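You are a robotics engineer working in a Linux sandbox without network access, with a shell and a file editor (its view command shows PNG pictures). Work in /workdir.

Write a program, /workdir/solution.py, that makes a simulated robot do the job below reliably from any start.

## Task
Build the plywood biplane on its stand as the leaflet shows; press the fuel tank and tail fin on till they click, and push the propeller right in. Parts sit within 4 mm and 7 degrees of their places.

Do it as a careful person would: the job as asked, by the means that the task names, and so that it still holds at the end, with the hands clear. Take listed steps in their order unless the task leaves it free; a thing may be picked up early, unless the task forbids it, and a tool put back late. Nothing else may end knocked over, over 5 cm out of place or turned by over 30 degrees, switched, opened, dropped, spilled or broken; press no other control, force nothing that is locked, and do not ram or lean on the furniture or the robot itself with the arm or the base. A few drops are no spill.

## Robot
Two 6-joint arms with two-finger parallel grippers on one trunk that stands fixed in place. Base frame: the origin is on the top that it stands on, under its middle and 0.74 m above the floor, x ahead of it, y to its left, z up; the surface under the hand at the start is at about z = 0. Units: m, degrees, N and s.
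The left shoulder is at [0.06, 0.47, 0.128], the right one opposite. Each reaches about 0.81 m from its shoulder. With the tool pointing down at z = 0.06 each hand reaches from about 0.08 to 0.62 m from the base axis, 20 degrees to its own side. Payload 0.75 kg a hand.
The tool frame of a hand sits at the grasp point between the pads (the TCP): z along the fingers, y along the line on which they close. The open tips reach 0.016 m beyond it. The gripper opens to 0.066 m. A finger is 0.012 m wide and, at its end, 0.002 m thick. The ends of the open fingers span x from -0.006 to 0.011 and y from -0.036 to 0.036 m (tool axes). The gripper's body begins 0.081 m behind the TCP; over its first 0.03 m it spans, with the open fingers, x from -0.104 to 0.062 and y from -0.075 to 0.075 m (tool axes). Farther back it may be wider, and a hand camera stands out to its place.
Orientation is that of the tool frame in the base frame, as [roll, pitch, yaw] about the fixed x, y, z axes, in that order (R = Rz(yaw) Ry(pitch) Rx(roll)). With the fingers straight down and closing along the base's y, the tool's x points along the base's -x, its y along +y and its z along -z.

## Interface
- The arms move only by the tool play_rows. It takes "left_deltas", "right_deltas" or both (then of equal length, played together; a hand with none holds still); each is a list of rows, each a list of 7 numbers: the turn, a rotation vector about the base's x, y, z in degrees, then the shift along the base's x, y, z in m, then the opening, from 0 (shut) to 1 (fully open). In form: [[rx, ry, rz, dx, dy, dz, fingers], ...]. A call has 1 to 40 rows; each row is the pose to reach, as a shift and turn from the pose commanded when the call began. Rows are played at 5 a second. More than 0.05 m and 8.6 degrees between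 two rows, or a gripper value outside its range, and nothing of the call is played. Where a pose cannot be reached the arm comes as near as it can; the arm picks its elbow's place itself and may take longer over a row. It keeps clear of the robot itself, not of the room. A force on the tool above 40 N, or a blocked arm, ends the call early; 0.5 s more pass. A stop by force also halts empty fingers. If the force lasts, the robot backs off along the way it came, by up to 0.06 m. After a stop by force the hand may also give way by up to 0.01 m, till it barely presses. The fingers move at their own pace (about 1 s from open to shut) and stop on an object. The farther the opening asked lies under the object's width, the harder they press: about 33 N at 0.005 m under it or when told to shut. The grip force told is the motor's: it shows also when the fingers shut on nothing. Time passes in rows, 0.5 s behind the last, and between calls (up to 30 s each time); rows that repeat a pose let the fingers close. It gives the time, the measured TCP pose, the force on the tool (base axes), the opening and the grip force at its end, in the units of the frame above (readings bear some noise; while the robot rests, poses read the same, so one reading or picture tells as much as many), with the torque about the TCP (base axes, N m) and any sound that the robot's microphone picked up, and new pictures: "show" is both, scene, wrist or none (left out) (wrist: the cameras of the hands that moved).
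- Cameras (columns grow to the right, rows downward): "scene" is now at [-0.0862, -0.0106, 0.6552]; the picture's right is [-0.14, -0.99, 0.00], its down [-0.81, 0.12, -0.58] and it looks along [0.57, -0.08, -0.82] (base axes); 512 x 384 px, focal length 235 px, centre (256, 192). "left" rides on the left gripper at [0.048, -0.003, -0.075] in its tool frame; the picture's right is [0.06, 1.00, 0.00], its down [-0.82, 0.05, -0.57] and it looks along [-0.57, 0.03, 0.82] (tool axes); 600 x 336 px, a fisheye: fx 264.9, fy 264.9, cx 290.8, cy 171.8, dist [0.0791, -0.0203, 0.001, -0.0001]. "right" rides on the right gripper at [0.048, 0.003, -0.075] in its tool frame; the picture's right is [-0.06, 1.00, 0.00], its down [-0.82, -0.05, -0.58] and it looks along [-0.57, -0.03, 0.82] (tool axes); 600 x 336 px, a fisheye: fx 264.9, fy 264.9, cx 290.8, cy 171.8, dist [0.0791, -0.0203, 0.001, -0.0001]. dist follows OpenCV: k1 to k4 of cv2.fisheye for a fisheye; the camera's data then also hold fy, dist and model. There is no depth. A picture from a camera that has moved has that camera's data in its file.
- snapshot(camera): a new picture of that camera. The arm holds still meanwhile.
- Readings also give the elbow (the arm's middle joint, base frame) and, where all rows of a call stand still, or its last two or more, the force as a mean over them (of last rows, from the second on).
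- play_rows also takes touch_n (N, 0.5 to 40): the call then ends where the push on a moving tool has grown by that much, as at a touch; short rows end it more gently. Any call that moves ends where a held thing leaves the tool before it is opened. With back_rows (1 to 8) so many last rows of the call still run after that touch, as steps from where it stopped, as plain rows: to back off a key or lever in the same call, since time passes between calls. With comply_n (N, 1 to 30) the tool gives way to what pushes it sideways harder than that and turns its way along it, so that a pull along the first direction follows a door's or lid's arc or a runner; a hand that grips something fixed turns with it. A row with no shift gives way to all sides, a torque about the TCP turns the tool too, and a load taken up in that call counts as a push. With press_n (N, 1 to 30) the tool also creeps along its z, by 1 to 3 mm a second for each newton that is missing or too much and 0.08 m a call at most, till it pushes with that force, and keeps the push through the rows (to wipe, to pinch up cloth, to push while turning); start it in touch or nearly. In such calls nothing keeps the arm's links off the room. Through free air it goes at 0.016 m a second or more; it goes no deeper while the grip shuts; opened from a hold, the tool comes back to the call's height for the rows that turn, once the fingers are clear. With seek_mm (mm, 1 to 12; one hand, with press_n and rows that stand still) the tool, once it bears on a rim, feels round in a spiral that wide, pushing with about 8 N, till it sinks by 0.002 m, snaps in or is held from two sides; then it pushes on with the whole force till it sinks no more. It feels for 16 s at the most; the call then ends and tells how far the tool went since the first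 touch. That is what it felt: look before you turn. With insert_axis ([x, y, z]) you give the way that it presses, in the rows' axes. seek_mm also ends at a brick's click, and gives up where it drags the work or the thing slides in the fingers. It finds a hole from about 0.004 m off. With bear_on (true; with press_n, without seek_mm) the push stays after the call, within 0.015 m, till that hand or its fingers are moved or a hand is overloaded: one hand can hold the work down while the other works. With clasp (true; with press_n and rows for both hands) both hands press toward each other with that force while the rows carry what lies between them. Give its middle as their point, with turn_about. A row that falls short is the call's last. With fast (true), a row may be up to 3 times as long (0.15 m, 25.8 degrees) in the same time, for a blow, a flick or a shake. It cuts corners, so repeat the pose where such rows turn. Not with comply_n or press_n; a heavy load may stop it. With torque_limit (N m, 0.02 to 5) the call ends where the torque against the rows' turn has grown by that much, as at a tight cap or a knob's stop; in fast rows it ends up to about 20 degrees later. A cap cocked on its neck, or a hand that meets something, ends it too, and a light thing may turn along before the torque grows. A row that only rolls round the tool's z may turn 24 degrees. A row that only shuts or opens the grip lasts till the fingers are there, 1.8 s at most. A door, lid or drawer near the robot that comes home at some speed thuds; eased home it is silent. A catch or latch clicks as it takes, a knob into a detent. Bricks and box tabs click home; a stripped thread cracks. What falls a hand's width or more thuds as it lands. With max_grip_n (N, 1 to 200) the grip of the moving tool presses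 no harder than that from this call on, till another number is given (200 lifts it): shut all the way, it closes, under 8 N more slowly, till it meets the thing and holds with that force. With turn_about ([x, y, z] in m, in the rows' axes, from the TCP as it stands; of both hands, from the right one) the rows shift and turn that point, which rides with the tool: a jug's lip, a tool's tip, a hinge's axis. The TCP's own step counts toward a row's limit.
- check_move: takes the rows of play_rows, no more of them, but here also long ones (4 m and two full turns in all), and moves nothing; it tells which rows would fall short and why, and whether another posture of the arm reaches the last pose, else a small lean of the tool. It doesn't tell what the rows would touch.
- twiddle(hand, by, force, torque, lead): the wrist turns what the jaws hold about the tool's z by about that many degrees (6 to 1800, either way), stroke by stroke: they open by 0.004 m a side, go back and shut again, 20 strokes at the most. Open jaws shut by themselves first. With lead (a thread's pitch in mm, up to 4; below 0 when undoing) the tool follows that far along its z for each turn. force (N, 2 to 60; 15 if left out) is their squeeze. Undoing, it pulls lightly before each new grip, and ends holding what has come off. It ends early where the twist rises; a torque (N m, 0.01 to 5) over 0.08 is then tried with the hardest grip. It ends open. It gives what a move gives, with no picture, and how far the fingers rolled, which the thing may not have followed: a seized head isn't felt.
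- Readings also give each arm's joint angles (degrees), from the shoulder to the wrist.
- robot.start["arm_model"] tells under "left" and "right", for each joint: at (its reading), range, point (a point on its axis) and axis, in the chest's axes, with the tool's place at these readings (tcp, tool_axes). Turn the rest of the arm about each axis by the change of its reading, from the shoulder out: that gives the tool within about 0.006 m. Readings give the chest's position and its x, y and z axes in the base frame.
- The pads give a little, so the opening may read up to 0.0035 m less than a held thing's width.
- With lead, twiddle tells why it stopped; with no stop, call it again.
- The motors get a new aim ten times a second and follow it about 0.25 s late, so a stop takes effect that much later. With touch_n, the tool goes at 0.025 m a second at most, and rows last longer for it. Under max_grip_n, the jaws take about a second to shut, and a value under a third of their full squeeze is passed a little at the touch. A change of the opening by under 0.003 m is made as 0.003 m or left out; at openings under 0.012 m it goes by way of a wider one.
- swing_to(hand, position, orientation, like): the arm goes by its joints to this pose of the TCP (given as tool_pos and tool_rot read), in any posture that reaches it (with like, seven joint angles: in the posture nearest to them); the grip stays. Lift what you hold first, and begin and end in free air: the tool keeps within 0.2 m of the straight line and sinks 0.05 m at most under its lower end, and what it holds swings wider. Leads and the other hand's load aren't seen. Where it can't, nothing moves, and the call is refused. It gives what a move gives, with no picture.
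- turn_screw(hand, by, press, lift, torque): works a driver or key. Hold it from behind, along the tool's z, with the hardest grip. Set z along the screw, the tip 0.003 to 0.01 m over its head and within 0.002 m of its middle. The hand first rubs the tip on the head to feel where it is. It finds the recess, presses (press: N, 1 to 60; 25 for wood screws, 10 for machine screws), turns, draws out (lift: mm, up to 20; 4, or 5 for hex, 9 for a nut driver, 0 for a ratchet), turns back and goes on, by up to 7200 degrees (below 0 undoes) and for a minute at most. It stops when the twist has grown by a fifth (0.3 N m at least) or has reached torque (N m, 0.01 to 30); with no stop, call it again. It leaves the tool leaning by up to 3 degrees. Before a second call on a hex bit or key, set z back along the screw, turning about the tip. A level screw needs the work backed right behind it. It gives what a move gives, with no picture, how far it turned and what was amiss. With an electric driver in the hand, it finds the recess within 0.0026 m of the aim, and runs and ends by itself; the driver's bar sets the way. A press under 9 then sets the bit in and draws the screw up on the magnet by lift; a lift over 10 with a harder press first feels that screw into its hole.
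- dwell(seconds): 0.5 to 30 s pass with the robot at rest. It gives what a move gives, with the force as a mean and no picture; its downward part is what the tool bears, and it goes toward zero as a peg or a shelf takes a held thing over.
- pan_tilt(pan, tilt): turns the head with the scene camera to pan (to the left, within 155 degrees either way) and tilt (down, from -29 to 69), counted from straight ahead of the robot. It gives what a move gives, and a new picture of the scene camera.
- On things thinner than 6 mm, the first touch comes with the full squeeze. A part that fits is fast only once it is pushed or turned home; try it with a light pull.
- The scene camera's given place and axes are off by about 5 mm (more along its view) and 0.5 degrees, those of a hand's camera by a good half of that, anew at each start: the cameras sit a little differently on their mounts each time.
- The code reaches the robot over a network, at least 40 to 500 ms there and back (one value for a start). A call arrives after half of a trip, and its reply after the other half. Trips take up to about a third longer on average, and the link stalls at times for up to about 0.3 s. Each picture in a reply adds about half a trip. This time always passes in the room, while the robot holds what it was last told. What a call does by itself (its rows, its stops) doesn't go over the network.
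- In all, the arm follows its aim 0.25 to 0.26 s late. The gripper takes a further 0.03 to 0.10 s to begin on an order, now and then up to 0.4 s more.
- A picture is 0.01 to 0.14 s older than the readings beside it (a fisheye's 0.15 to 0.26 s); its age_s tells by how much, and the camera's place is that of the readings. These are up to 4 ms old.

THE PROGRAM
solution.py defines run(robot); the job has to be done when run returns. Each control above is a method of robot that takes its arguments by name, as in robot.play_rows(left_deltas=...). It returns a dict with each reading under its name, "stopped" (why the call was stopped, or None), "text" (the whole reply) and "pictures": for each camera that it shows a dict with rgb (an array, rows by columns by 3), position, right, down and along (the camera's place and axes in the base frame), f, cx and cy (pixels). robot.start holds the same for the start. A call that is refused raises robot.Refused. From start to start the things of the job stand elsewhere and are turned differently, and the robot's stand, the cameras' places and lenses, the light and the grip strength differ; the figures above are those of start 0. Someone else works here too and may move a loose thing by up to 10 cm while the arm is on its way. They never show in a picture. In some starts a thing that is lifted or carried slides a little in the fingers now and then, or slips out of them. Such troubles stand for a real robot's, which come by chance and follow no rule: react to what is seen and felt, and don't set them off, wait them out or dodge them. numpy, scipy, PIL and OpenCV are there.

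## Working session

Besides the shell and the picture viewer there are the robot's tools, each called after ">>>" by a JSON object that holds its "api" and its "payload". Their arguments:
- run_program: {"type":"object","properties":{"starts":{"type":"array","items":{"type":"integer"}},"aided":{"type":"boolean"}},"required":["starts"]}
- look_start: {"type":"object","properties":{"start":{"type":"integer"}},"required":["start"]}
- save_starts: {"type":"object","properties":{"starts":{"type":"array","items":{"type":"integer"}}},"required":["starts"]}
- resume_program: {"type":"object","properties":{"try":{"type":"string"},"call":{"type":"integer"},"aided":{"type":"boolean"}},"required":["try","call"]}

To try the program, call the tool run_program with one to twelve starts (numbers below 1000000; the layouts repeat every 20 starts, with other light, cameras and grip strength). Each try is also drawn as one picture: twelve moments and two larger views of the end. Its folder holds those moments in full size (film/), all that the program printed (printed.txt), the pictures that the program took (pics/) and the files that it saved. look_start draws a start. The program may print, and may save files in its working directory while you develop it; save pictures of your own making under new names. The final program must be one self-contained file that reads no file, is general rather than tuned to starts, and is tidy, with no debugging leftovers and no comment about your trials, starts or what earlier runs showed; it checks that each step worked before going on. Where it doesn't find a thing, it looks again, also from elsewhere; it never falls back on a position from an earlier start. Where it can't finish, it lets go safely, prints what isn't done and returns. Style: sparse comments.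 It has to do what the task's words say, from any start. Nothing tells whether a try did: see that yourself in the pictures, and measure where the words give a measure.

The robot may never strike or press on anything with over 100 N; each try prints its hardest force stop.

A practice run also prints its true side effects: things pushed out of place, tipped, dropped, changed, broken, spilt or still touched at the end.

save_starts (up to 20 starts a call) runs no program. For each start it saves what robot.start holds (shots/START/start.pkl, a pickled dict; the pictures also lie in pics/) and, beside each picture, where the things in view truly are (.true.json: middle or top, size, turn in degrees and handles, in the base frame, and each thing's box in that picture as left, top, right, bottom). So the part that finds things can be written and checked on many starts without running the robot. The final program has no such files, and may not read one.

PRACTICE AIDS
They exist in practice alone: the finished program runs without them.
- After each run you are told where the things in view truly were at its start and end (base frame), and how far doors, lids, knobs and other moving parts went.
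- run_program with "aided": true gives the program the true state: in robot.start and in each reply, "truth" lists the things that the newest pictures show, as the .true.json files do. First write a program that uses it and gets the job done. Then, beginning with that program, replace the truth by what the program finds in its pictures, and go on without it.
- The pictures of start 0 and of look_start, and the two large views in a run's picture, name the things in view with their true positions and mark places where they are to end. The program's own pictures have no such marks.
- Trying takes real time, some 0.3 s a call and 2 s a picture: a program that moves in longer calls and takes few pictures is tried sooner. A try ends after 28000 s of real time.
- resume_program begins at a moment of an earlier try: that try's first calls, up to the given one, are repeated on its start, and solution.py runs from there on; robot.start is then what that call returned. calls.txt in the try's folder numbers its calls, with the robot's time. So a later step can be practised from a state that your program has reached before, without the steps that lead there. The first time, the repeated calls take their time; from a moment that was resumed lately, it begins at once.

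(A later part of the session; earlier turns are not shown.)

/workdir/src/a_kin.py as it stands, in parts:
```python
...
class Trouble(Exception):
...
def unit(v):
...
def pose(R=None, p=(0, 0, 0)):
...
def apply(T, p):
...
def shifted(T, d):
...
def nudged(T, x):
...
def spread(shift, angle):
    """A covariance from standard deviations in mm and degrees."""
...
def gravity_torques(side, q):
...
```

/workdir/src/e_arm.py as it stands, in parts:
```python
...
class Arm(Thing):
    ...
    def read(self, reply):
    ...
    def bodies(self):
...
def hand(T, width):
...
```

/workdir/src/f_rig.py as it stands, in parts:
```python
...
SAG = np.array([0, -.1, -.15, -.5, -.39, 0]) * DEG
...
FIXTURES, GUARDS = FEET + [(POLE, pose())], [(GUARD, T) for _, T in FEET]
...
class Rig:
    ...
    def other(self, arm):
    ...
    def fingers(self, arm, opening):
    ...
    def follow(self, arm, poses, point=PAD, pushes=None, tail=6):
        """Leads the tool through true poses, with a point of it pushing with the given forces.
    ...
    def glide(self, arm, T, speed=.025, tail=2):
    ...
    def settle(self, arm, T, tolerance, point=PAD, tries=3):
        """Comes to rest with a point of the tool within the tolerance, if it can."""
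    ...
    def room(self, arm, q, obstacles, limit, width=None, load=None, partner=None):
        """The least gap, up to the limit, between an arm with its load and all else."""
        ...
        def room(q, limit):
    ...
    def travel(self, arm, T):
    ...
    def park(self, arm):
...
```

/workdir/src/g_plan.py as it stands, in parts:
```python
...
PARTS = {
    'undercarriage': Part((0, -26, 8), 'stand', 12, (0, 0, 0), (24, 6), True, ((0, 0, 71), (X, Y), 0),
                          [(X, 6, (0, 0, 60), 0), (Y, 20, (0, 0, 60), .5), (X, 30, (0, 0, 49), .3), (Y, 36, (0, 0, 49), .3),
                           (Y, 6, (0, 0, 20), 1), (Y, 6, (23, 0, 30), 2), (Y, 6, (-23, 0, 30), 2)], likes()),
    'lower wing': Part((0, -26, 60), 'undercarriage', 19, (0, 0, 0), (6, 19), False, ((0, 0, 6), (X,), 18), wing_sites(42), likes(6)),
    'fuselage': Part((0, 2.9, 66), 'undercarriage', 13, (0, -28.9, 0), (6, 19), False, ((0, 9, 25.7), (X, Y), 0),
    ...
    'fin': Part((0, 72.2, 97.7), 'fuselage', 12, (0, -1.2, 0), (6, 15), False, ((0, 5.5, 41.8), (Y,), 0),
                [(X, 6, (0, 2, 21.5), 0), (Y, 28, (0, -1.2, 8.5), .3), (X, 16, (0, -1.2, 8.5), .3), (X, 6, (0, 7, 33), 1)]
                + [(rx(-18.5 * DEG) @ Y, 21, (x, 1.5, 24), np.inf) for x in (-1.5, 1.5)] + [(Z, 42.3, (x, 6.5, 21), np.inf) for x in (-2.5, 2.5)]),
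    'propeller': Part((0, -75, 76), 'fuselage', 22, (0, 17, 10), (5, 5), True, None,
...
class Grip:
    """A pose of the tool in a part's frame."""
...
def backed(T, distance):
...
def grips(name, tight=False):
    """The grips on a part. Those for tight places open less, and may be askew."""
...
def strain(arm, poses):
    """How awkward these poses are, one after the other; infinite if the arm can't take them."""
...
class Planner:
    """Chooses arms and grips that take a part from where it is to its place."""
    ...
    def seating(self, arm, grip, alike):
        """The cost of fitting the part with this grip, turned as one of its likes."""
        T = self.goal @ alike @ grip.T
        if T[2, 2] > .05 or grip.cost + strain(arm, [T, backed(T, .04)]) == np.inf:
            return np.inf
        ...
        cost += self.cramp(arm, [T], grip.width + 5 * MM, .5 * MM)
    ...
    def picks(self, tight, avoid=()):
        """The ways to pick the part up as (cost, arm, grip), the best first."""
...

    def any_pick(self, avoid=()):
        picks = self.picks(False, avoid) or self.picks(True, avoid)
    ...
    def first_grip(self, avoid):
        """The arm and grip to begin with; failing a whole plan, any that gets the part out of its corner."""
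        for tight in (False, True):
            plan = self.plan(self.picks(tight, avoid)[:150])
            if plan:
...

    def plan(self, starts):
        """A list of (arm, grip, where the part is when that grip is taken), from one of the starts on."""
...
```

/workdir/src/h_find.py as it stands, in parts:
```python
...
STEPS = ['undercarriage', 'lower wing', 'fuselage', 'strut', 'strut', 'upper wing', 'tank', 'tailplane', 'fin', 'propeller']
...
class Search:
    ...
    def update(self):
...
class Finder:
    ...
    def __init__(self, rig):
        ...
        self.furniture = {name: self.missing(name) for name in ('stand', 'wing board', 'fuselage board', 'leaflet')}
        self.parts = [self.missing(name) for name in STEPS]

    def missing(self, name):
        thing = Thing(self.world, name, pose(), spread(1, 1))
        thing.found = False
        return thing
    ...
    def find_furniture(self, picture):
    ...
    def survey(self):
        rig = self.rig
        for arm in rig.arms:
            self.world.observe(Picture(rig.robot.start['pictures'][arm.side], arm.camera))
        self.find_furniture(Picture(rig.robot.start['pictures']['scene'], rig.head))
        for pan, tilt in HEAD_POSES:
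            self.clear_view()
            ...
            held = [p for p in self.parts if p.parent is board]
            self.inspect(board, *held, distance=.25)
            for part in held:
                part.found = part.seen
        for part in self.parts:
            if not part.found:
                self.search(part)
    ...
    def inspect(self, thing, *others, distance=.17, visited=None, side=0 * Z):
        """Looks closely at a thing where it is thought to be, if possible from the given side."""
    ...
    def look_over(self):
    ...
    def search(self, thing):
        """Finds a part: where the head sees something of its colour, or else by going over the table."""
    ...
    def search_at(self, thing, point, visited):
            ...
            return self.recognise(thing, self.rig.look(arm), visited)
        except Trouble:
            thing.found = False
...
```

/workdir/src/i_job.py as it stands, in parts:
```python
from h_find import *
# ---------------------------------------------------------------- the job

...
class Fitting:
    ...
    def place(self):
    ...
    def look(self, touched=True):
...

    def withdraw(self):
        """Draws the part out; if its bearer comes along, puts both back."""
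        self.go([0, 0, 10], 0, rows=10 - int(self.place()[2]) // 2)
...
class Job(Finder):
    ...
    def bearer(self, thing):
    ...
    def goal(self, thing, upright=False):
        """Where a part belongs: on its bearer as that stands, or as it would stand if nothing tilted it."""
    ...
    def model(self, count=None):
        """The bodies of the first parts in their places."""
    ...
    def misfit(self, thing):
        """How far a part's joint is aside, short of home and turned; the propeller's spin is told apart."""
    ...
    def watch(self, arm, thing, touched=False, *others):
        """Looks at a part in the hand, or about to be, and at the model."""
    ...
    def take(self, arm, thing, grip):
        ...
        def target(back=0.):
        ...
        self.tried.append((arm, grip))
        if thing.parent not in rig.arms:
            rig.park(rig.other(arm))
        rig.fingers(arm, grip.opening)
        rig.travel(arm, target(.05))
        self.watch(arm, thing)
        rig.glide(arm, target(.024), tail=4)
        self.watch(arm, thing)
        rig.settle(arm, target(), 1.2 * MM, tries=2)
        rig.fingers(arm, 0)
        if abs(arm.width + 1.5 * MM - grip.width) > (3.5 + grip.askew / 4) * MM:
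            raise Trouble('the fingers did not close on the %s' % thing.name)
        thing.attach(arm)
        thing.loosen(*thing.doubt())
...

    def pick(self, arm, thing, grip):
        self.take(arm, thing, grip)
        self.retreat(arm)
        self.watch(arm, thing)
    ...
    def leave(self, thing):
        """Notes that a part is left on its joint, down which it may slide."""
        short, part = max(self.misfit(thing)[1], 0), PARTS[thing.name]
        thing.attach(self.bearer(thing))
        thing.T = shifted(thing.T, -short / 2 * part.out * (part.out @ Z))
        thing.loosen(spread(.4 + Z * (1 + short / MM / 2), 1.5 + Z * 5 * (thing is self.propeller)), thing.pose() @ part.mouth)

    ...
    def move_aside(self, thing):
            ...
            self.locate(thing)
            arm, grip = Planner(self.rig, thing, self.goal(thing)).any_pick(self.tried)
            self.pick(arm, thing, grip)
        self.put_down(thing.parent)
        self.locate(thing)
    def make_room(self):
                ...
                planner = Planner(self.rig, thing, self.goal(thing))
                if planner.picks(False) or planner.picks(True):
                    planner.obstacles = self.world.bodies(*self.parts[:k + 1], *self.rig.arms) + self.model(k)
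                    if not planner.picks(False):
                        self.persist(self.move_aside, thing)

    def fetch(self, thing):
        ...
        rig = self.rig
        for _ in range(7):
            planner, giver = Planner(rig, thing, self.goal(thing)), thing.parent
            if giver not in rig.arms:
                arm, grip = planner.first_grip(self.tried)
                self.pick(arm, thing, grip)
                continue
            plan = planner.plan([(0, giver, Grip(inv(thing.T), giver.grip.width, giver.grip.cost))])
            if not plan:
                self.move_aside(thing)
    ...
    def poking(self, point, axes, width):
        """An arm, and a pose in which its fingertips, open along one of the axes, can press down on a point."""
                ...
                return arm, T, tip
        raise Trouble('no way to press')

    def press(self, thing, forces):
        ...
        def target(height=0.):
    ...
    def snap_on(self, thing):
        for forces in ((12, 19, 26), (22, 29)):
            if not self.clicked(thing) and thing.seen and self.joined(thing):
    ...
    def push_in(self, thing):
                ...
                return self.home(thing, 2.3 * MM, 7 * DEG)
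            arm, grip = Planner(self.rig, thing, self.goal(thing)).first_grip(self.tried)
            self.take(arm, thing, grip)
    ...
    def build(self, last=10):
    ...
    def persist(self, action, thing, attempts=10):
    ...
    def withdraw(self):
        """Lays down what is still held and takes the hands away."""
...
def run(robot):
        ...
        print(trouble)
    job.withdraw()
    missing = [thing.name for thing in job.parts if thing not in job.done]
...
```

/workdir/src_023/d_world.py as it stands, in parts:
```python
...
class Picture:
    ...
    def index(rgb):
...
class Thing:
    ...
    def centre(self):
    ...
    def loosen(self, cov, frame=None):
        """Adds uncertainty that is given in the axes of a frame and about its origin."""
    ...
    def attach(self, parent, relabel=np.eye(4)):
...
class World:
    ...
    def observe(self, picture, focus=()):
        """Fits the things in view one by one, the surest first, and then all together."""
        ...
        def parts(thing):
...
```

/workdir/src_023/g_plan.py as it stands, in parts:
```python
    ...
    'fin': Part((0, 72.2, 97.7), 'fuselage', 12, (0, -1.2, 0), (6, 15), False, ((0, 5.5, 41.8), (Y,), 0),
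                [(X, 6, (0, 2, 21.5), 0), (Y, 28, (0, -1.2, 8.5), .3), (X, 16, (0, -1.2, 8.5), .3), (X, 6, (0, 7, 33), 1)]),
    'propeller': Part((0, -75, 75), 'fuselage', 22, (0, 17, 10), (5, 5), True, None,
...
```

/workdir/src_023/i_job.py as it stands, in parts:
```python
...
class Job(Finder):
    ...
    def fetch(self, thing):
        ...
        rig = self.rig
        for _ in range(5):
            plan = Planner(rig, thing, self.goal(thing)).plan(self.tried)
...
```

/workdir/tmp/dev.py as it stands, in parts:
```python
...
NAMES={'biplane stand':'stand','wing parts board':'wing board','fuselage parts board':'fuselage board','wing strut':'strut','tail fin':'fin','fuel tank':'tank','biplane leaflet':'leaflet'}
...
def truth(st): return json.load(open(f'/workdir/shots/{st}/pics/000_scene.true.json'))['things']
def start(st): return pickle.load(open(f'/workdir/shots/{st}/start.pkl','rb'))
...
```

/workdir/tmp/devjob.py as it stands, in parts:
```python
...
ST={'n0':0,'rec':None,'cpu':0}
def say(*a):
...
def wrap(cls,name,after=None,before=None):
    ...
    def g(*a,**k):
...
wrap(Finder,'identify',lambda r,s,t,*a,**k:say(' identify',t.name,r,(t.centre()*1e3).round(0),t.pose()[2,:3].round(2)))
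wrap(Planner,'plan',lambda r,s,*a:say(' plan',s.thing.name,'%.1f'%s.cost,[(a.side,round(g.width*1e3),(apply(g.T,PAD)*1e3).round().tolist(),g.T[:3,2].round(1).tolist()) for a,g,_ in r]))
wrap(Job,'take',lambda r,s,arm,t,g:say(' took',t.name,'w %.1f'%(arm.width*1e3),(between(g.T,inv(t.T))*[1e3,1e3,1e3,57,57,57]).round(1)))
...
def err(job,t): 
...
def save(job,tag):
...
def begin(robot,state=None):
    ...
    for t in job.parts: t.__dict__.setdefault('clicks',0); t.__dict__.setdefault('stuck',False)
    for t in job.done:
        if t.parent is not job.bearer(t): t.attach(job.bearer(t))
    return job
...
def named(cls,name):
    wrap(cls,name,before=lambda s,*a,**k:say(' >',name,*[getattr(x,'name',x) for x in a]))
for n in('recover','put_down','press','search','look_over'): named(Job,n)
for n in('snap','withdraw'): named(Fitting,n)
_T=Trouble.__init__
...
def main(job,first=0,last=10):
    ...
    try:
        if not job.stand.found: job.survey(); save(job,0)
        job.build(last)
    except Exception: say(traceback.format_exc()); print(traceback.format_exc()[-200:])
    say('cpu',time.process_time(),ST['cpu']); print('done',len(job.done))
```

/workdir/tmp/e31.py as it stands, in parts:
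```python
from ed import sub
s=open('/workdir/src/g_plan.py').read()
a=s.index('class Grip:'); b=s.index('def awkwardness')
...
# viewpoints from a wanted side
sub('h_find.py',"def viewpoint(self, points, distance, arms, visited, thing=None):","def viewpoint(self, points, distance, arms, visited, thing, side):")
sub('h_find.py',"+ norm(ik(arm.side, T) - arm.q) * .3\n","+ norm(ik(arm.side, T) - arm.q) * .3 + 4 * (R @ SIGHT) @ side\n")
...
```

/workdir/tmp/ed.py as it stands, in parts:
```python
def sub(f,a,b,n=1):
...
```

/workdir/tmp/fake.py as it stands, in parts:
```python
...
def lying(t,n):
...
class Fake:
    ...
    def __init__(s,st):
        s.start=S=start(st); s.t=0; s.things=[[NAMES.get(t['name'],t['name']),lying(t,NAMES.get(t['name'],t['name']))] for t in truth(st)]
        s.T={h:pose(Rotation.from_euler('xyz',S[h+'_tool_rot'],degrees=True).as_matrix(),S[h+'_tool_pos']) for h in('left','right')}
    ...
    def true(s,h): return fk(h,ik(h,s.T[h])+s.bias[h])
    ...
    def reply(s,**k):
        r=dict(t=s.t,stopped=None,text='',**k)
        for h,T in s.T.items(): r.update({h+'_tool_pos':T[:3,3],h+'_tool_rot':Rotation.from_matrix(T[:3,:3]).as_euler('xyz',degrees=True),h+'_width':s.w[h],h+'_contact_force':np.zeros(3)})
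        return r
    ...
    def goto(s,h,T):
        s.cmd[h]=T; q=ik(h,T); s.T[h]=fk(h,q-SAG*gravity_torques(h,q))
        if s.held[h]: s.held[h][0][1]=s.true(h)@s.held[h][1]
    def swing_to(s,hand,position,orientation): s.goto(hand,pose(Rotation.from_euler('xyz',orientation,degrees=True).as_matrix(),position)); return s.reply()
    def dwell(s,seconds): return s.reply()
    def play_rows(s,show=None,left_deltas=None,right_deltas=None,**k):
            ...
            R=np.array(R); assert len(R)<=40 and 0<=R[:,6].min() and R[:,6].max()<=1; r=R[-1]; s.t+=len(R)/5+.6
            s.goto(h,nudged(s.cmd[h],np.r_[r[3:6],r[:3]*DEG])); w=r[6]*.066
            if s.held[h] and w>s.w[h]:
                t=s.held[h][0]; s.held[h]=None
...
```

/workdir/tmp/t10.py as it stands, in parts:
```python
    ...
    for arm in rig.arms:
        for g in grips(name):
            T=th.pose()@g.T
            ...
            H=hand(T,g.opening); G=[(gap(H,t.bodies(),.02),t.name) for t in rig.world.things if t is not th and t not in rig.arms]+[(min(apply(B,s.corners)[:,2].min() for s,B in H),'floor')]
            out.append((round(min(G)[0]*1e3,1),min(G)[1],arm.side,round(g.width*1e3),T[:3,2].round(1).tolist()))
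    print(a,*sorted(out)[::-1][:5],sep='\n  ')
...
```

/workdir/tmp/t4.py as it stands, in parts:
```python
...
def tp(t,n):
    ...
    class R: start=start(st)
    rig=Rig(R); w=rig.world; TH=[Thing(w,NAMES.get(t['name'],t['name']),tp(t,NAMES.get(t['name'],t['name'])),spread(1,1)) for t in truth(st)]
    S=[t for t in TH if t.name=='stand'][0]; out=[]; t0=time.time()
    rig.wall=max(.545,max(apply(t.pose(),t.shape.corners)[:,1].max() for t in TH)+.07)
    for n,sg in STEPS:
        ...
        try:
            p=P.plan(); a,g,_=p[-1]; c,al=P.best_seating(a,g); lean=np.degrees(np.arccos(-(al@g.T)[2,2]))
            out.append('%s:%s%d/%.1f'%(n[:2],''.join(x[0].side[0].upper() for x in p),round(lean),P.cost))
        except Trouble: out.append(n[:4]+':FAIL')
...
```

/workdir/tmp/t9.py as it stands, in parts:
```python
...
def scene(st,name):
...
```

```bash
cd /workdir/tmp && cat > e32.py <<'EOF'
from ed import sub
sub('g_plan.py',"self.picks(tight, avoid)[:150]","self.picks(tight, avoid)")
sub('i_job.py',"""            raise Trouble('the fingers did not close on the %s' % thing.name)
""","""            thing.found = thing.parent is not None or self.attempt % 2 == 0
            raise Trouble('the fingers did not close on the %s' % thing.name)
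""")
sub('i_job.py',"""        short, part = max(self.misfit(thing)[1], 0), PARTS[thing.name]
        thing.attach(self.bearer(thing))
        thing.T = shifted(thing.T, -short / 2 * part.out * (part.out @ Z))
        thing.loosen(spread(.4 + Z * (1 + short / MM / 2),""","""        short, part = self.misfit(thing)[1], PARTS[thing.name]
        thing.attach(self.bearer(thing))
        thing.T = shifted(thing.T, -max(short, 0) / 2 * part.out * part.out[2] - min(short, 0) * part.out)
        thing.loosen(spread(.4 + Z * (1 + abs(short) / MM / 2),""")
sub('i_job.py',"(22, 29)","(22, 27)")
sub('i_job.py',"""    def withdraw(self):
        \"\"\"Lays""","""    def wind_up(self):
        \"\"\"Lays""")
sub('i_job.py',"job.withdraw()","job.wind_up()")
sub('h_find.py',"""        rig = self.rig
        for arm in rig.arms:
            self.world.observe(Picture(rig.robot.start['pictures'][arm.side], arm.camera))
        self.find_furniture(Picture(rig.robot.start['pictures']['scene'], rig.head))
        for pan""","""        rig = self.rig
        for pan""")
sub('h_find.py',"""        self.parts = [self.missing(name) for name in STEPS]
""","""        self.parts = [self.missing(name) for name in STEPS]
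        for arm in rig.arms:
            self.world.observe(Picture(rig.robot.start['pictures'][arm.side], arm.camera))
        self.find_furniture(Picture(rig.robot.start['pictures']['scene'], rig.head))
""")
sub('h_find.py',"""            self.inspect(board, *held, distance=.25)
""","""            self.inspect(board, *held, distance=.25)
            if not board.seen:
                self.look_over()
                self.inspect(board, *held, distance=.25)
""")
sub('/workdir/tmp/devjob.py',"""wrap(Planner,'plan',lambda r,s,*a:say(' plan',s.thing.name,'%.1f'%s.cost,[(a.side,round(g.width*1e3),(apply(g.T,PAD)*1e3).round().tolist(),g.T[:3,2].round(1).tolist()) for a,g,_ in r]))""",
"""wrap(Planner,'plan',lambda r,s,*a:say(' plan',s.thing.name,'%.1f'%s.cost,'bold'*(s.rig.boldness>0),[(a.side,round(g.width*1e3),(apply(g.T,PAD)*1e3).round().tolist(),g.T[:3,2].round(1).tolist()) for a,g,_ in r or []]))""")
sub('/workdir/tmp/devjob.py',"""for n in('recover','put_down','press','search','look_over'): named(Job,n)
for n in('snap','withdraw'): named(Fitting,n)""","""for n in('recover','put_down','press','search','look_over','move_aside'): named(Job,n)
wrap(Fitting,'withdraw',lambda r,s:say(' > withdraw',s.thing.name,'' if r else 'STUCK'))
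wrap(Job,'audit',lambda r,s,t:say(' audit' if t in s.done else ' > AUDIT FAILED',t.name,err(s,t)))
wrap(Job,'misfit',lambda r,s,t:ST.update(mis=r))
wrap(Finder,'inspect',lambda r,s,t,*a,**k:t.name in PARTS and t.parent is s.bearer(t) and say('   misfit',t.name,(np.array(s.misfit(t))*[1e3,1e3,57,57]).round(1)))""")
sub('/workdir/tmp/devjob.py',"""    for t in job.done:
        if t.parent is not job.bearer(t)""","""    _,job.lower_wing,job.fuselage,*job.struts,job.upper_wing,_,_,_,job.propeller=job.parts; job.attempt=0
    job.propeller.place=PARTS['propeller'].place.copy(); job.rig.wall=max(job.rig.wall,.565)
    for a in job.rig.arms:
        a.adrift=True; a.command=a.tool; a.joints=list(robot.start[a.side+'_joint angles'])
    for t in job.done:
        if t.parent is not job.bearer(t)""")
sub('/workdir/tmp/devjob.py',"""        if not job.stand.found: job.survey(); save(job,0)
        job.build(last)
    except Exception: say(traceback.format_exc()); print(traceback.format_exc()[-200:])
""","""        if not job.done and not ST['n0']: job.persist(lambda _:job.survey(),job.parts[0],3); ST['S0']=job.stand.pose(); save(job,0)
        job.build(last)
    except Exception: say(traceback.format_exc()); print(traceback.format_exc()[-200:])
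    job.wind_up()
    say('END',len(job.done),' '.join('%s%s'%(p.name[:2],err(job,p)[:3]) for p in job.done))
""")
sub('/workdir/tmp/fake.py',"def swing_to(s,hand,position,orientation):","def swing_to(s,hand,position,orientation,like):")
sub('/workdir/tmp/fake.py',"h+'_contact_force':np.zeros(3)","h+'_joint angles':[0]*7")
sub('/workdir/tmp/fake.py',"s.T[h]=fk(h,q-SAG*gravity_torques(h,q))","s.T[h]=fk(h,q-SAG*gravity_torques(h,q)-np.array([0,-.24,-.06,0,0,0])*DEG)")
sub('/workdir/tmp/t4.py',"p=P.plan(); a,g,_=p[-1];","p=P.plan(P.picks(False)) or P.plan(P.picks(True)) or P.any_pick() and 1/0; a,g,_=p[-1];")
sub('/workdir/tmp/t4.py',"        except Trouble:","        except ZeroDivisionError: out.append(n[:4]+':RELAY')\n        except Trouble:")
sub('/workdir/tmp/t4.py',"out.append('%s:%s%d/%.1f'%(n[:2],","out.append('%s:%s%d/%.1f'%(n[:2]+'!'*(rig.boldness>0),")
sub('/workdir/tmp/t4.py',"rig.wall=max(.545,max(apply(t.pose(),t.shape.corners)[:,1].max() for t in TH)+.07)","rig.wall=max(.565,max(apply(t.pose(),t.shape.corners)[:,1].max() for t in TH if 'board' in t.name)+.13)")
sub('/workdir/tmp/t4.py',"tp(t,NAMES","lying(t,NAMES"); sub('/workdir/tmp/t4.py',"from h_find import *","from h_find import *\nfrom fake import lying")
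EOF
python3 e32.py; cd /workdir; cat > solution.py <<'EOF'
import sys; sys.path[:0]=['/workdir/tmp']
from devjob import *
def run(robot):
    main(begin(robot),last=10)
EOF
export OMP_NUM_THREADS=1; (time python3 tmp/t4.py 2 3 13 15 16 0 1 4 5 6 > /tmp/a.txt 2>&1) 2>/tmp/ta.txt & (python3 tmp/fake.py 15 2>&1 | tail -20; python3 tmp/t4.py 7 8 9 10 11 12 14 17 18 19 > /tmp/b.txt 2>&1); wait; cat /tmp/a.txt /tmp/b.txt; grep -E 'DONE|TROUBLE| > |END|Error|audit' /tmp/f15/log.txt | cut -c1-150
```

```text
rsist(self.fit, thing)
    ~~~~~~~~~~~~^^^^^^^^^^^^^^^^^
  File "/workdir/src/i_job.py", line 442, in persist
    raise Trouble('giving up on the %s' % thing.name)
a_kin.Trouble: giving up on the fin

done 8
2 un:L0/0.0 lo:L0/0.2 fu:R15/0.8 st:R15/0.7 st:R30/1.4 up:L0/0.0 ta:L30/1.8 ta!:L8/2.5 fi:LR0/5.6 pr:RL15/5.6 t10
3 un:R15/0.7 lo:L0/0.3 fu:L0/0.5 st:R30/1.9 st:R0/0.5 up:L0/0.0 ta!:L15/3.0 ta:L0/2.2 fi:LR0/7.0 pr:R15/2.4 t7
13 un:R0/0.1 lo:L15/0.7 fu:R0/0.3 st:R15/0.9 st:R0/0.3 up:L15/0.9 ta:R15/1.8 ta:LR90/11.5 fin:FAIL pr:R0/1.2 t7
15 un:R0/0.0 lo:L0/0.4 fu:R0/0.4 st:R0/0.0 st:R15/0.8 up:L15/0.3 ta:L60/3.9 ta:LR90/13.1 fin:FAIL pr:R0/1.7 t7
16 un:R15/0.5 lo:L0/0.2 fu:L45/2.0 st:R0/0.1 st:R30/2.1 up:L0/0.0 ta:L0/0.9 ta:LR90/16.0 fi:LRL30/20.0 pr:R15/2.1 t8
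0 un:R0/0.0 lo:L0/0.3 fu:R0/0.8 st:R15/0.6 st:R0/0.4 up:L0/0.0 ta:L0/1.3 ta:LR90/12.0 fi:L0/1.2 pr:R0/1.8 t5
1 un:R15/0.7 lo:L0/0.3 fu:L15/0.5 st:R0/0.0 st:R30/2.4 up:L0/0.0 ta:L0/0.9 ta:L0/2.0 fi:L45/5.0 pr:R0/2.0 t6
4 un:R0/0.0 lo:L15/0.5 fu:R15/1.8 st:R0/0.0 st:R0/0.5 up:L15/0.3 ta:L15/1.9 ta:LR90/11.7 fi:LR0/5.2 pr:R15/2.9 t7
5 un:R15/0.2 lo:L15/0.5 fu:R15/0.3 st:R0/0.0 st:R15/0.7 up:L0/0.4 ta:L0/1.5 ta:LR90/11.0 fi:LR0/5.6 pr:RL15/8.0 t10
6 un:R15/0.5 lo:L0/0.2 fu:R15/0.8 st:R0/0.0 st:R30/1.4 up:L0/0.0 ta:L15/2.3 ta:L0/1.7 fi:L60/5.7 pr:R0/1.7 t4
7 un:R0/0.0 lo:L0/0.2 fu:R0/0.4 st:R0/0.0 st:R0/0.4 up:L0/0.2 ta:L0/1.2 ta:L0/1.8 fi:L45/5.1 pr:R0/1.3 t7
8 un:R0/0.0 lo:L15/0.4 fu:R0/0.3 st:R0/0.0 st:R15/1.0 up:L15/0.4 ta:LR0/7.3 ta:LR90/11.3 fi:L45/5.3 pr:R0/1.8 t9
9 un:R0/0.0 lo:L30/2.0 fu:R0/0.2 st:R0/0.0 st:R0/0.5 up:L45/6.3 ta:L15/1.8 ta:LR90/12.8 fi:LR0/4.9 pr:R0/1.5 t5
10 un:R0/0.1 lo:L15/0.8 fu:R0/0.3 st:R0/0.1 st:R15/0.5 up:L15/0.9 ta:L15/2.7 ta:LR90/12.6 fi:LR0/5.1 pr:R15/3.1 t6
11 un:R0/0.0 lo:L15/1.3 fu:R15/0.4 st:R0/0.1 st:R0/0.3 up:L30/1.5 ta:L30/3.3 ta:LR90/14.8 fi:R60/5.3 pr:R0/1.2 t5
12 un:R15/0.2 lo:L0/0.3 fu:R0/0.6 st:R15/0.4 st:R0/0.3 up:L0/0.1 ta:L15/2.0 ta:L0/1.8 fi:L60/5.3 pr:R0/1.2 t7
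14 un:R15/0.7 lo:L0/0.4 fu:R30/1.7 st:R30/2.1 st:R15/0.5 up:L0/0.1 ta:L0/1.1 ta:L0/1.9 fi:LR45/8.2 pr:R0/1.2 t8
17 un:R15/0.7 lo:L0/0.2 fu:R30/1.7 st:R45/2.5 st:R15/0.5 up:L0/0.1 ta:L30/2.7 ta:L0/1.8 fi:LR15/6.5 pr:R15/2.2 t6
18 un:R15/0.5 lo:L0/0.3 fu:L0/0.5 st:R0/0.1 st:R30/2.0 up:L0/0.0 ta:L15/1.7 ta:L0/1.8 fi:L60/5.4 pr:R0/1.7 t6
19 un:R0/0.0 lo:L15/1.1 fu:R0/0.3 st:R15/0.4 st:R0/0.3 up:L15/0.5 ta:L30/3.5 ta:LR90/11.3 fi:RL0/6.8 pr:R0/1.2 t5
13 0  > search tank
20 0  > search fin
56 0 DONE undercarriage [ 0.  -0.1 -0.  -0.  -0.1  0. ] clicks 0
86 0 DONE lower wing [-0.1 -0.   0.2  0.1  0.1  0. ] clicks 0
117 0 DONE fuselage [-0.2 -0.   0.  -0.  -0.2  0. ] clicks 0
145 0 DONE strut [ 0.2  0.3  0.1 -0.  -0.3 -0.1] clicks 0
145 0  audit strut [ 0.2  0.3  0.1 -0.  -0.3 -0.1]
176 0 DONE strut [-0.6  0.1 -0.3 -0.3 -0.5  0.1] clicks 0
178 0  audit strut [-0.3 -0.  -0.1 -0.  -0.3  0.1]
178 0  audit strut [-0.3  0.   0.2 -0.2 -0.6  0.2]
211 0 DONE upper wing [ 0.3 -0.   0.2 -0.   0.1  0.3] clicks 0
214 0  audit strut [ 0.1  0.   0.3 -0.2  0.1  0.1]
214 0  audit strut [-0.2 -0.  -0.1  0.1 -0.3 -0.1]
248 0  > press tank (12, 19, 26)
264 0  > press tank (22, 27)
277 0 DONE tank [ 0.1  0.1 -0.1  0.   0.1  0.1] clicks 0
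338 0 DONE tailplane [-0.3  0.   0.2 -0.   0.1  0.1] clicks 0
341 0  TROUBLE no way to pick the fin up
341 0  > recover fin
344 0  TROUBLE no way to pick the fin up
344 0  > recover fin
347 0  TROUBLE no way to pick the fin up
347 0  > recover fin
350 0  TROUBLE no way to pick the fin up
350 0  > recover fin
353 0  TROUBLE no way to pick the fin up
353 0  > recover fin
356 0  TROUBLE no way to pick the fin up
356 0  > recover fin
359 0  TROUBLE no way to pick the fin up
359 0  > recover fin
362 0  TROUBLE no way to pick the fin up
362 0  > recover fin
365 0  TROUBLE no way to pick the fin up
365 0  > recover fin
368 0  TROUBLE no way to pick the fin up
368 0  TROUBLE giving up on the fin
369 676 END 8 un[0.  0.  0.1] lo[-0.  -0.   0.1] fu[-0.1  0.   0.2] st[-0.  -0.1  0.1] st[-0.1  0.   0.1] up[ 0.  -0.   0.1] ta[-0.  -0.   0.1] ta[-0.
```

```bash
cd /workdir; export OMP_NUM_THREADS=1; sed -i 's/for g in grips(name):/for g in grips(name,True):/; s/T\[:3,2\].round(1).tolist()))/T[:3,2].round(1).tolist(),g.askew,round(rig.room(arm,ik(arm.side,T),[],.02,g.opening)*1e3,1)))/' tmp/t10.py; python3 tmp/t10.py 13:fin 15:fin 16:fin; python3 -c "
import sys; sys.path[:0]=['src','tmp']
from h_find import *
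import collections
print(collections.Counter(round(g.width*1e3) for g in grips('fin')),collections.Counter(round(g.width*1e3) for g in grips('fin',True)))"
```

```text
13:fin
  (np.float64(-0.5), 'wing board', 'right', 28, [0.0, 0.2, -1.0], 8, np.float64(1.4))
  (np.float64(-0.5), 'wing board', 'left', 28, [0.0, 0.2, -1.0], 8, np.float64(1.4))
  (np.float64(-1.3), 'wing board', 'left', 28, [-0.2, 0.0, -1.0], 8, np.float64(1.2))
  (np.float64(-1.5), 'tailplane', 'left', 28, [-0.2, 0.0, -1.0], 8, np.float64(1.2))
  (np.float64(-1.9), 'wing board', 'left', 28, [0.1, 0.1, -1.0], 0, np.float64(4.1))
15:fin
  (np.float64(-3.1), 'strut', 'left', 42, [-0.3, -0.1, -1.0], 0, np.float64(-0.2))
  (np.float64(-3.2), 'wing board', 'left', 42, [-0.5, -0.5, -0.7], 0, np.float64(-1.4))
  (np.float64(-3.6), 'wing board', 'left', 42, [-0.1, -0.2, -1.0], 8, np.float64(3.4))
  (np.float64(-3.8), 'floor', 'left', 42, [-0.6, -0.5, -0.7], 8, np.float64(-3.8))
  (np.float64(-4.0), 'wing board', 'left', 42, [-0.3, -0.6, -0.7], 8, np.float64(1.3))
16:fin
  (np.float64(2.4), 'wing board', 'left', 28, [-0.0, 0.2, -1.0], 0, np.float64(3.9))
  (np.float64(2.1), 'upper wing', 'left', 28, [-0.1, 0.4, -0.9], 0, np.float64(2.9))
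  (np.float64(1.2), 'floor', 'left', 28, [-0.2, 0.1, -1.0], 8, np.float64(1.2))
  (np.float64(1.1), 'wing board', 'left', 28, [0.1, 0.2, -1.0], 8, np.float64(1.2))
  (np.float64(0.4), 'wing board', 'left', 28, [0.2, -0.1, -1.0], 8, np.float64(1.4))
Counter({42: 96, 6: 52, 28: 48, 16: 48}) Counter({42: 288, 6: 148, 16: 144, 28: 132})
```

View /workdir/tmp/o.png

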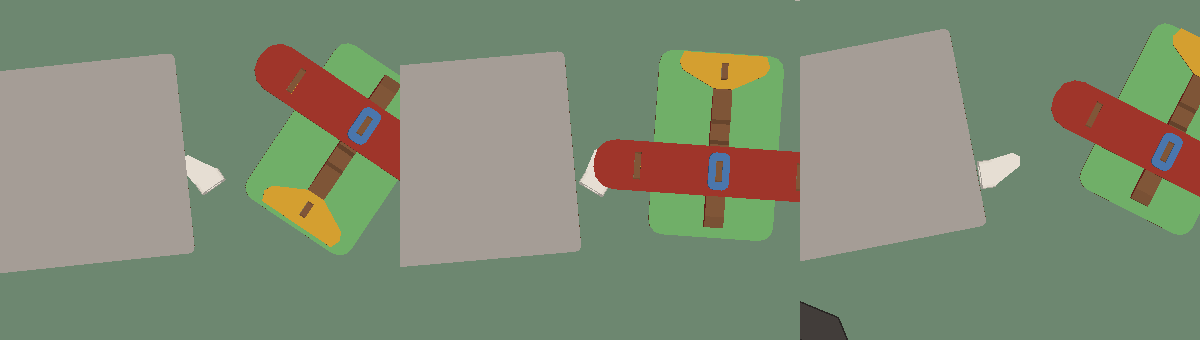

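```bash
cd /workdir; export OMP_NUM_THREADS=1; cat > tmp/t11.py <<'EOF'
from t9 import *
import g_plan
base=PARTS['fin'].sites
S=[(rx(-a*DEG)@Y,w,(x,y,z),np.inf) for a in (18.5,) for w,y,z in ((23,2.5,22),(22,3.3,24),(21,4,26),(20,4.7,28),(18,6,32)) for x in (0,)]+[(Y,28,(0,-1.2,z),1) for z in (3,5)]+[(Z,42.3,(0,y,21),1) for y in (4,6.5,9)]
R={}
for st in (13,15,16):
    rig,th,St,place=scene(st,'fin')
    R[st]=rig,th,St,place
for site in S:
    out=[]
    for dx in (-1.5,0,1.5):
        PARTS['fin'].sites=[(site[0],site[1],(dx,*site[2][1:]),site[3])]; grips.cache_clear()
        for st,(rig,th,St,place) in R.items():
            P=Planner(rig,th,St.pose()@place); P.obstacles=[b for t in rig.world.things if t.name in('stand','wing board') for b in t.bodies()]
            best=[]
            for tight in (0,1):
                r=[min(rig.room(a,ik(a.side,backed(th.pose()@g.T,b)),P.obstacles,.008,g.opening) for b in (0,.02)) for a in rig.arms[:1] for g in grips('fin',bool(tight)) if (th.pose()@g.T)[2,2]<-.5 and strain(a,[th.pose()@g.T])<np.inf]
                best.append(round(max(r,default=-.099)*1e3,1))
            out.append('%d:%s/%s'%(st,*best))
    print(site[1:3],len(grips('fin')),' '.join(out))
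EOF
python3 tmp/t11.py; grep -E 'identify fin' runs/023_start15/log.txt | head -3; python3 - <<'EOF'
import sys; sys.path[:0]=['/workdir/src','/workdir/tmp']
from dev import *
for st in (13,15,16): print([ (t['centre'].round(3) if hasattr(t['centre'],'round') else t['centre'],t['yaw'],t['tilt'],t['foot_top_z']) for t in truth(st) if 'fin' in t['name']])
EOF
```

```text
(23, (0, 2.5, 22)) 0 13:-99.0/-99.0 15:-99.0/-99.0 16:-99.0/-99.0 13:-99.0/-99.0 15:-99.0/-99.0 16:-99.0/-99.0 13:-99.0/-99.0 15:-99.0/-99.0 16:-99.0/-99.0
(22, (0, 3.3, 24)) 5 13:-99.0/-99.0 15:-99.0/-99.0 16:-99.0/-99.0 13:-7.8/-6.2 15:-0.4/0.6 16:0.4/0.6 13:-6.5/-6.7 15:-1.0/-0.8 16:-1.0/-0.8
(21, (0, 4, 26)) 8 13:-99.0/-99.0 15:-99.0/-99.0 16:-99.0/-99.0 13:-7.0/-6.7 15:0.2/0.5 16:0.3/0.5 13:-6.3/-6.2 15:-1.2/-1.0 16:-1.2/-1.0
(20, (0, 4.7, 28)) 4 13:-6.5/-6.3 15:0.7/1.7 16:1.5/1.7 13:-99.0/-99.0 15:-99.0/-99.0 16:-99.0/-99.0 13:-7.4/-6.8 15:-1.5/-1.3 16:-1.5/-1.3
(18, (0, 6, 32)) 0 13:-99.0/-99.0 15:-99.0/-99.0 16:-99.0/-99.0 13:-99.0/-99.0 15:-99.0/-99.0 16:-99.0/-99.0 13:-99.0/-99.0 15:-99.0/-99.0 16:-99.0/-99.0
(28, (0, -1.2, 3)) 48 13:-1.3/2.2 15:-5.6/-2.8 16:-1.3/-0.4 13:-1.4/1.9 15:-6.6/-2.9 16:-1.5/-0.9 13:-1.2/1.1 15:-6.4/-3.0 16:-1.8/-1.1
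(28, (0, -1.2, 5)) 48 13:-1.6/2.1 15:-5.4/-1.6 16:0.5/1.3 13:-2.3/1.4 15:-5.7/-1.7 16:0.3/1.0 13:-2.2/0.4 15:-6.0/-1.9 16:0.0/0.2
(42.3, (0, 4, 21)) 48 13:-6.6/-6.3 15:-1.0/0.4 16:-7.0/-3.8 13:-6.6/-6.2 15:-2.2/-0.2 16:-7.0/-4.8 13:-7.2/-5.6 15:-3.7/-0.6 16:-7.2/-5.0
(42.3, (0, 6.5, 21)) 48 13:-6.6/-6.7 15:-2.4/-1.2 16:-7.0/-3.8 13:-6.6/-6.5 15:-2.5/-1.6 16:-7.0/-4.7 13:-7.2/-6.4 15:-3.8/-1.9 16:-7.2/-5.0
(42.3, (0, 9, 21)) 48 13:-6.6/-6.7 15:-3.3/-2.1 16:-7.0/-3.7 13:-6.6/-6.5 15:-4.2/-2.7 16:-7.0/-4.6 13:-7.2/-6.4 15:-4.7/-3.5 16:-7.2/-5.0
23 0  identify fin False [ 0.  0. 21.] [0. 0. 1.]
23 0  identify fin False [ 0.  0. 21.] [0. 0. 1.]
26 0  identify fin True [258.  88.   7.] [-0.98  0.07 -0.16]
[([0.276, 0.114, 0.006], 35.0, 99, [-0.005, 0.018])]
[([0.261, 0.086, 0.006], -31.0, 99, [-0.005, 0.018])]
[([0.283, 0.232, 0.006], -81.0, 99, [-0.005, 0.018])]
```

```bash
cd /workdir/tmp && cat > e33.py <<'EOF'
from ed import sub
sub('g_plan.py',"(X, 6, (0, 7, 33), 1)]\n                + [(rx(-18.5 * DEG) @ Y, 21, (x, 1.5, 24), np.inf) for x in (-1.5, 1.5)] + [(Z, 42.3, (x, 6.5, 21), np.inf) for x in (-2.5, 2.5)]),","(X, 6, (0, 7, 33), 1)]),")
sub('g_plan.py',"grip.cost + strain(arm, [T, backed(T, .04)]) == np.inf","strain(arm, [T, backed(T, .04)]) == np.inf")
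s=open('/workdir/src/g_plan.py').read(); a=s.index('    def any_pick'); b=s.index('    def plan(self'); open('/workdir/src/g_plan.py','w').write(s[:a]+s[b:])
sub('i_job.py','''    def pick(self, arm, thing, grip):
        self.take(arm, thing, grip)
''','''    def choose(self, thing, to_fit=True):
        """The arm and grip to pick a part up with. One that lies in a corner is dragged out first."""
        for tight in (False, False, True):
            planner = Planner(self.rig, thing, self.goal(thing))
            picks = planner.picks(tight, self.tried)
            plan = planner.plan(picks) if to_fit else [pick[1:] for pick in picks]
            if plan:
                return plan[0][:2]
            if not tight and thing.parent is None:
                self.drag(thing)
        if not picks:
            raise Trouble('no way to pick the %s up' % thing.name)
        return picks[0][1:]

    def drag(self, thing):
        """Slides a loose part with the fingertips to where there is more room round it, if there is such a place."""
        rig, T, others = self.rig, thing.pose(), self.world.bodies(thing, *self.rig.arms) + FIXTURES
        point = np.r_[thing.centre()[:2], apply(T, thing.shape.corners)[:, 2].max()]
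        arm, P, tip = self.poking(point, [unit(a * [1, 1, 0]) for a in T[:3, :3].T[::-1] if abs(a[2]) < .7][:2], 0)

        def room(way, heights=(0, .06, .12), bodies=others + GUARDS, limit=.05):
            return gap([(thing.shape, shifted(T, way + h * Z)) for h in heights], bodies, limit)

        def free(way):
            return arm and all(room(w, [0], others, .004) > room(0 * Z, [0], others, .004) - .5 * MM and strain(arm, [shifted(P, w)]) < np.inf
                               and rig.room(arm, ik(arm.side, shifted(P, w)), others, .004, 0) > 0 for w in np.linspace(0, way, 10))

        ways = [rz(angle * DEG) @ X * length for angle in range(0, 360, 20) for length in (0, .03, .06, .09)]
        way = next(filter(free, sorted(ways, key=lambda way: .15 * norm(way) - room(way))), 0 * Z)
        if not way.any():
            return
        for _ in range(4):
            P = shifted(P, -gap(hand(P, 0), thing.bodies(), .004) * Z)
        touch = inv(T) @ P
        self.approach(arm, thing, lambda height: shifted(thing.pose() @ touch, height * Z), tip, 0)
        P, shares = shifted(thing.pose() @ touch, -1.5 * MM * Z), np.r_[np.zeros(6), np.linspace(0, 1, int(norm(way) / .003))]
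        rig.follow(arm, [shifted(P, way * share) for share in shares], tip, [-3 * Z] * len(shares), 4)
        rig.glide(arm, shifted(P, way + .03 * Z))
        thing.found = False
        if not self.search_at(thing, point + way, []):
            self.search(thing)

    def pick(self, thing, to_fit=True):
        arm, grip = self.choose(thing, to_fit)
        self.take(arm, thing, grip)
''')
sub('i_job.py','''            arm, grip = Planner(self.rig, thing, self.goal(thing)).any_pick(self.tried)
            self.pick(arm, thing, grip)
''','''            self.pick(thing, False)
''')
sub('i_job.py','''                if planner.picks(False) or planner.picks(True):
                    planner.obstacles = self.world.bodies(*self.parts[:k + 1], *self.rig.arms) + self.model(k)
                    if not planner.picks(False):
                        self.persist(self.move_aside, thing)
''','''                planner.obstacles = self.world.bodies(*self.parts[:k + 1], *self.rig.arms) + self.model(k)
                if not planner.picks(False):
                    self.persist(self.move_aside, thing)
''')
sub('i_job.py','''            planner, giver = Planner(rig, thing, self.goal(thing)), thing.parent
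            if giver not in rig.arms:
                arm, grip = planner.first_grip(self.tried)
                self.pick(arm, thing, grip)
                continue
            plan = planner.plan([(0, giver, Grip(inv(thing.T), giver.grip.width, giver.grip.cost))])
''','''            if thing.parent not in rig.arms:
                self.pick(thing)
            giver = thing.parent
            plan = Planner(rig, thing, self.goal(thing)).plan([(0, giver, Grip(inv(thing.T), giver.grip.width, giver.grip.cost))])
''')
sub('i_job.py',"for _ in range(7):","for _ in range(5):")
sub('i_job.py',"arm, grip = Planner(self.rig, thing, self.goal(thing)).first_grip(self.tried)","arm, grip = self.choose(thing)")
sub('i_job.py','''        raise Trouble('no way to press')
''','''        return None, None, None

    def approach(self, arm, thing, target, tip, width):
        """Brings the fingertips to rest just above their target on a part."""
        rig = self.rig
        rig.park(rig.other(arm))
        rig.travel(arm, target(.03))
        self.watch(arm, thing, True)
        rig.fingers(arm, width)
        rig.glide(arm, target(.008), tail=4)
        rig.look(arm, thing)
        rig.settle(arm, target(.003), MM, tip, 2)
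''')
sub('i_job.py','''        rig.park(rig.other(arm))
        rig.travel(arm, target(.03))
        self.watch(arm, thing, True)
        rig.fingers(arm, width)
        rig.glide(arm, target(.008), tail=4)
        rig.look(arm, thing)
        rig.settle(arm, target(.003), MM, tip, 2)
        for before''','''        if not arm:
            raise Trouble('no way to press on the %s' % thing.name)
        self.approach(arm, thing, target, tip, width)
        for before''')
sub('/workdir/tmp/devjob.py',"'look_over','move_aside')","'look_over','move_aside','drag')")
sub('/workdir/tmp/t4.py',"P.any_pick() and 1/0","1/0")
# the stand-in drags what its shut fingertips touch
sub('/workdir/tmp/fake.py',"            s.goto(h,nudged(s.cmd[h],np.r_[r[3:6],r[:3]*DEG])); w=r[6]*.066\n","""            p0=s.true(h)[:3,3]; s.goto(h,nudged(s.cmd[h],np.r_[r[3:6],r[:3]*DEG])); w=r[6]*.066
            if s.w[h]<.001 and len(R)>14 and s.true(h)[2,3]<min(p0[2],.035):
                for t in s.things:
                    if t[0] in PARTS and norm(apply(t[1],SHAPES[t[0]].mid)-p0)<.035: t[1]=shifted(t[1],(s.true(h)[:3,3]-p0)*[1,1,0])
""")
EOF
python3 e33.py; cd /workdir; export OMP_NUM_THREADS=1; (python3 tmp/fake.py 15 2>&1 | tail -8) & (python3 tmp/fake.py 13 2>&1 | tail -8); wait; for s in 15 13; do grep -E 'DONE|TROUBLE| > |END|Error|identify fin|plan fin' /tmp/f$s/log.txt | cut -c1-150; done
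```

```text
  r = _umath_linalg.det(a, signature=signature)
e_aside, thing)
    ~~~~~~~~~~~~^^^^^^^^^^^^^^^^^^^^^^^^
  File "/workdir/src/i_job.py", line 488, in persist
    raise Trouble('giving up on the %s' % thing.name)
a_kin.Trouble: giving up on the fin

done 1
/workdir/src/h_find.py:20: RuntimeWarning: invalid value encountered in arccos
  return rx(np.pi) if up @ Z < -.99 else turn(unit(np.cross(up, Z)) * np.arccos(up @ Z))
numpy/linalg/_linalg.py:2431: RuntimeWarning: invalid value encountered in det
  r = _umath_linalg.det(a, signature=signature)
done 10
13 0  > search tank
20 0  > search fin
24 0  identify fin True [260.  86.   8.] [-0.99 -0.06 -0.15]
56 0 DONE undercarriage [ 0.  -0.1  0.  -0.  -0.   0. ] clicks 0
56 0  > move_aside fin
59 0  > drag fin
71 0  identify fin True [283.  69.   7.] [-0.99 -0.04 -0.15]
85 0  > put_down left
85 0  > recover fin
87 167  > look_over
89 171  > move_aside fin
89 171  > put_down left
89 171  > recover fin
90 171  > look_over
91 171  > move_aside fin
91 171  > put_down left
91 171  > recover fin
92 171  > look_over
93 171  > move_aside fin
93 171  > put_down left
93 171  > recover fin
94 171  > look_over
95 171  > move_aside fin
95 171  > put_down left
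95 171  > recover fin
96 171  > look_over
97 171  > move_aside fin
97 171  > put_down left
97 171  > recover fin
98 171  > look_over
99 171  > move_aside fin
99 171  > put_down left
99 171  > recover fin
100 171  > look_over
101 171  > move_aside fin
101 171  > put_down left
101 171  > recover fin
102 171  > look_over
103 171  > move_aside fin
103 171  > put_down left
103 171  > recover fin
104 171  > look_over
105 171  > move_aside fin
105 171  > put_down left
105 171  TROUBLE giving up on the fin
105 171  > recover fin
106 171  > look_over
107 171  > put_down left
107 171  > recover fin
108 171  > look_over
109 171  > put_down left
109 171  > recover fin
110 171  > look_over
111 171  > put_down left
111 171  TROUBLE giving up on the fin
111 171 END 1 un[ 0.  -0.1 -0.1]
13 0  > search undercarriage
20 0  > search fuselage
27 0  > search tank
34 0  > search fin
38 0  identify fin True [276. 114.   6.] [-0.99 -0.   -0.16]
70 0 DONE undercarriage [-0.1 -0.   0.   0.   0.  -0. ] clicks 0
70 0  > move_aside fin
73 0  > drag fin
85 0  identify fin True [360.  84.   5.] [-0.99 -0.04 -0.14]
99 0  > put_down left
99 0  > recover fin
100 201  > look_over
102 205  > move_aside fin
102 205  > put_down left
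102 205  > recover fin
103 205  > look_over
104 205  > move_aside fin
104 205  > put_down left
104 205  > recover fin
105 205  > look_over
106 205  > move_aside fin
106 205  > put_down left
106 205  > recover fin
107 205  > look_over
108 205  > move_aside fin
108 205  > put_down left
144 0 DONE lower wing [ 0.2 -0.   0.1  0.1 -0.1  0. ] clicks 0
174 0 DONE fuselage [ 0.2 -0.  -0.1  0.   0.2 -0. ] clicks 0
205 0 DONE strut [ 0.6  0.1 -0.2 -0.2  0.4 -0.1] clicks 0
232 0 DONE strut [0.  0.2 0.1 0.  0.1 0. ] clicks 0
265 0 DONE upper wing [-0.1  0.  -0.   0.  -0.1 -0. ] clicks 0
300 0  > press tank (12, 19, 26)
314 0  > press tank (22, 27)
327 0 DONE tank [-0.   0.  -0.  -0.1  0.   0.1] clicks 0
331 607  TROUBLE no free way for the left arm
331 607  > recover tailplane
362 0 DONE tailplane [-0.1  0.  -0.   0.2 -0.2  0.1] clicks 0
365 0  plan fin 4.9  [('left', 28, [0.0, -1.0, 8.0], [1.0, 0.0, 0.3]), ('right', 6, [0.0, 2.0, 22.0], [0.0, 0.0, -1.0])]
375 0  plan fin 4.9  [('left', 28, [0.0, -1.0, 9.0], [1.0, 0.0, 0.3]), ('right', 6, [0.0, 2.0, 22.0], [0.0, 0.0, -1.0])]
390 0  plan fin 0.5  [('right', 6, [0.0, 2.0, 21.0], [-0.0, -0.0, -1.0])]
409 0  > press fin (12, 19, 26)
424 0  > press fin (22, 27)
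437 0 DONE fin [ 0.1 -0.   0.2  0.1  0.1 -0.1] clicks 0
471 0 DONE propeller [-0.   0.   0.  -0.4  0.1 -0. ] clicks 0
477 892 END 10 un[-0.  -0.1 -0. ] lo[ 0. -0.  0.] fu[0.  0.1 0.1] st[0.1 0.1 0.1] st[ 0.1 -0.1  0.1] up[0.1 0.  0.1] ta[0.1 0.  0.1] ta[0.1 0.1 0. ] f
```

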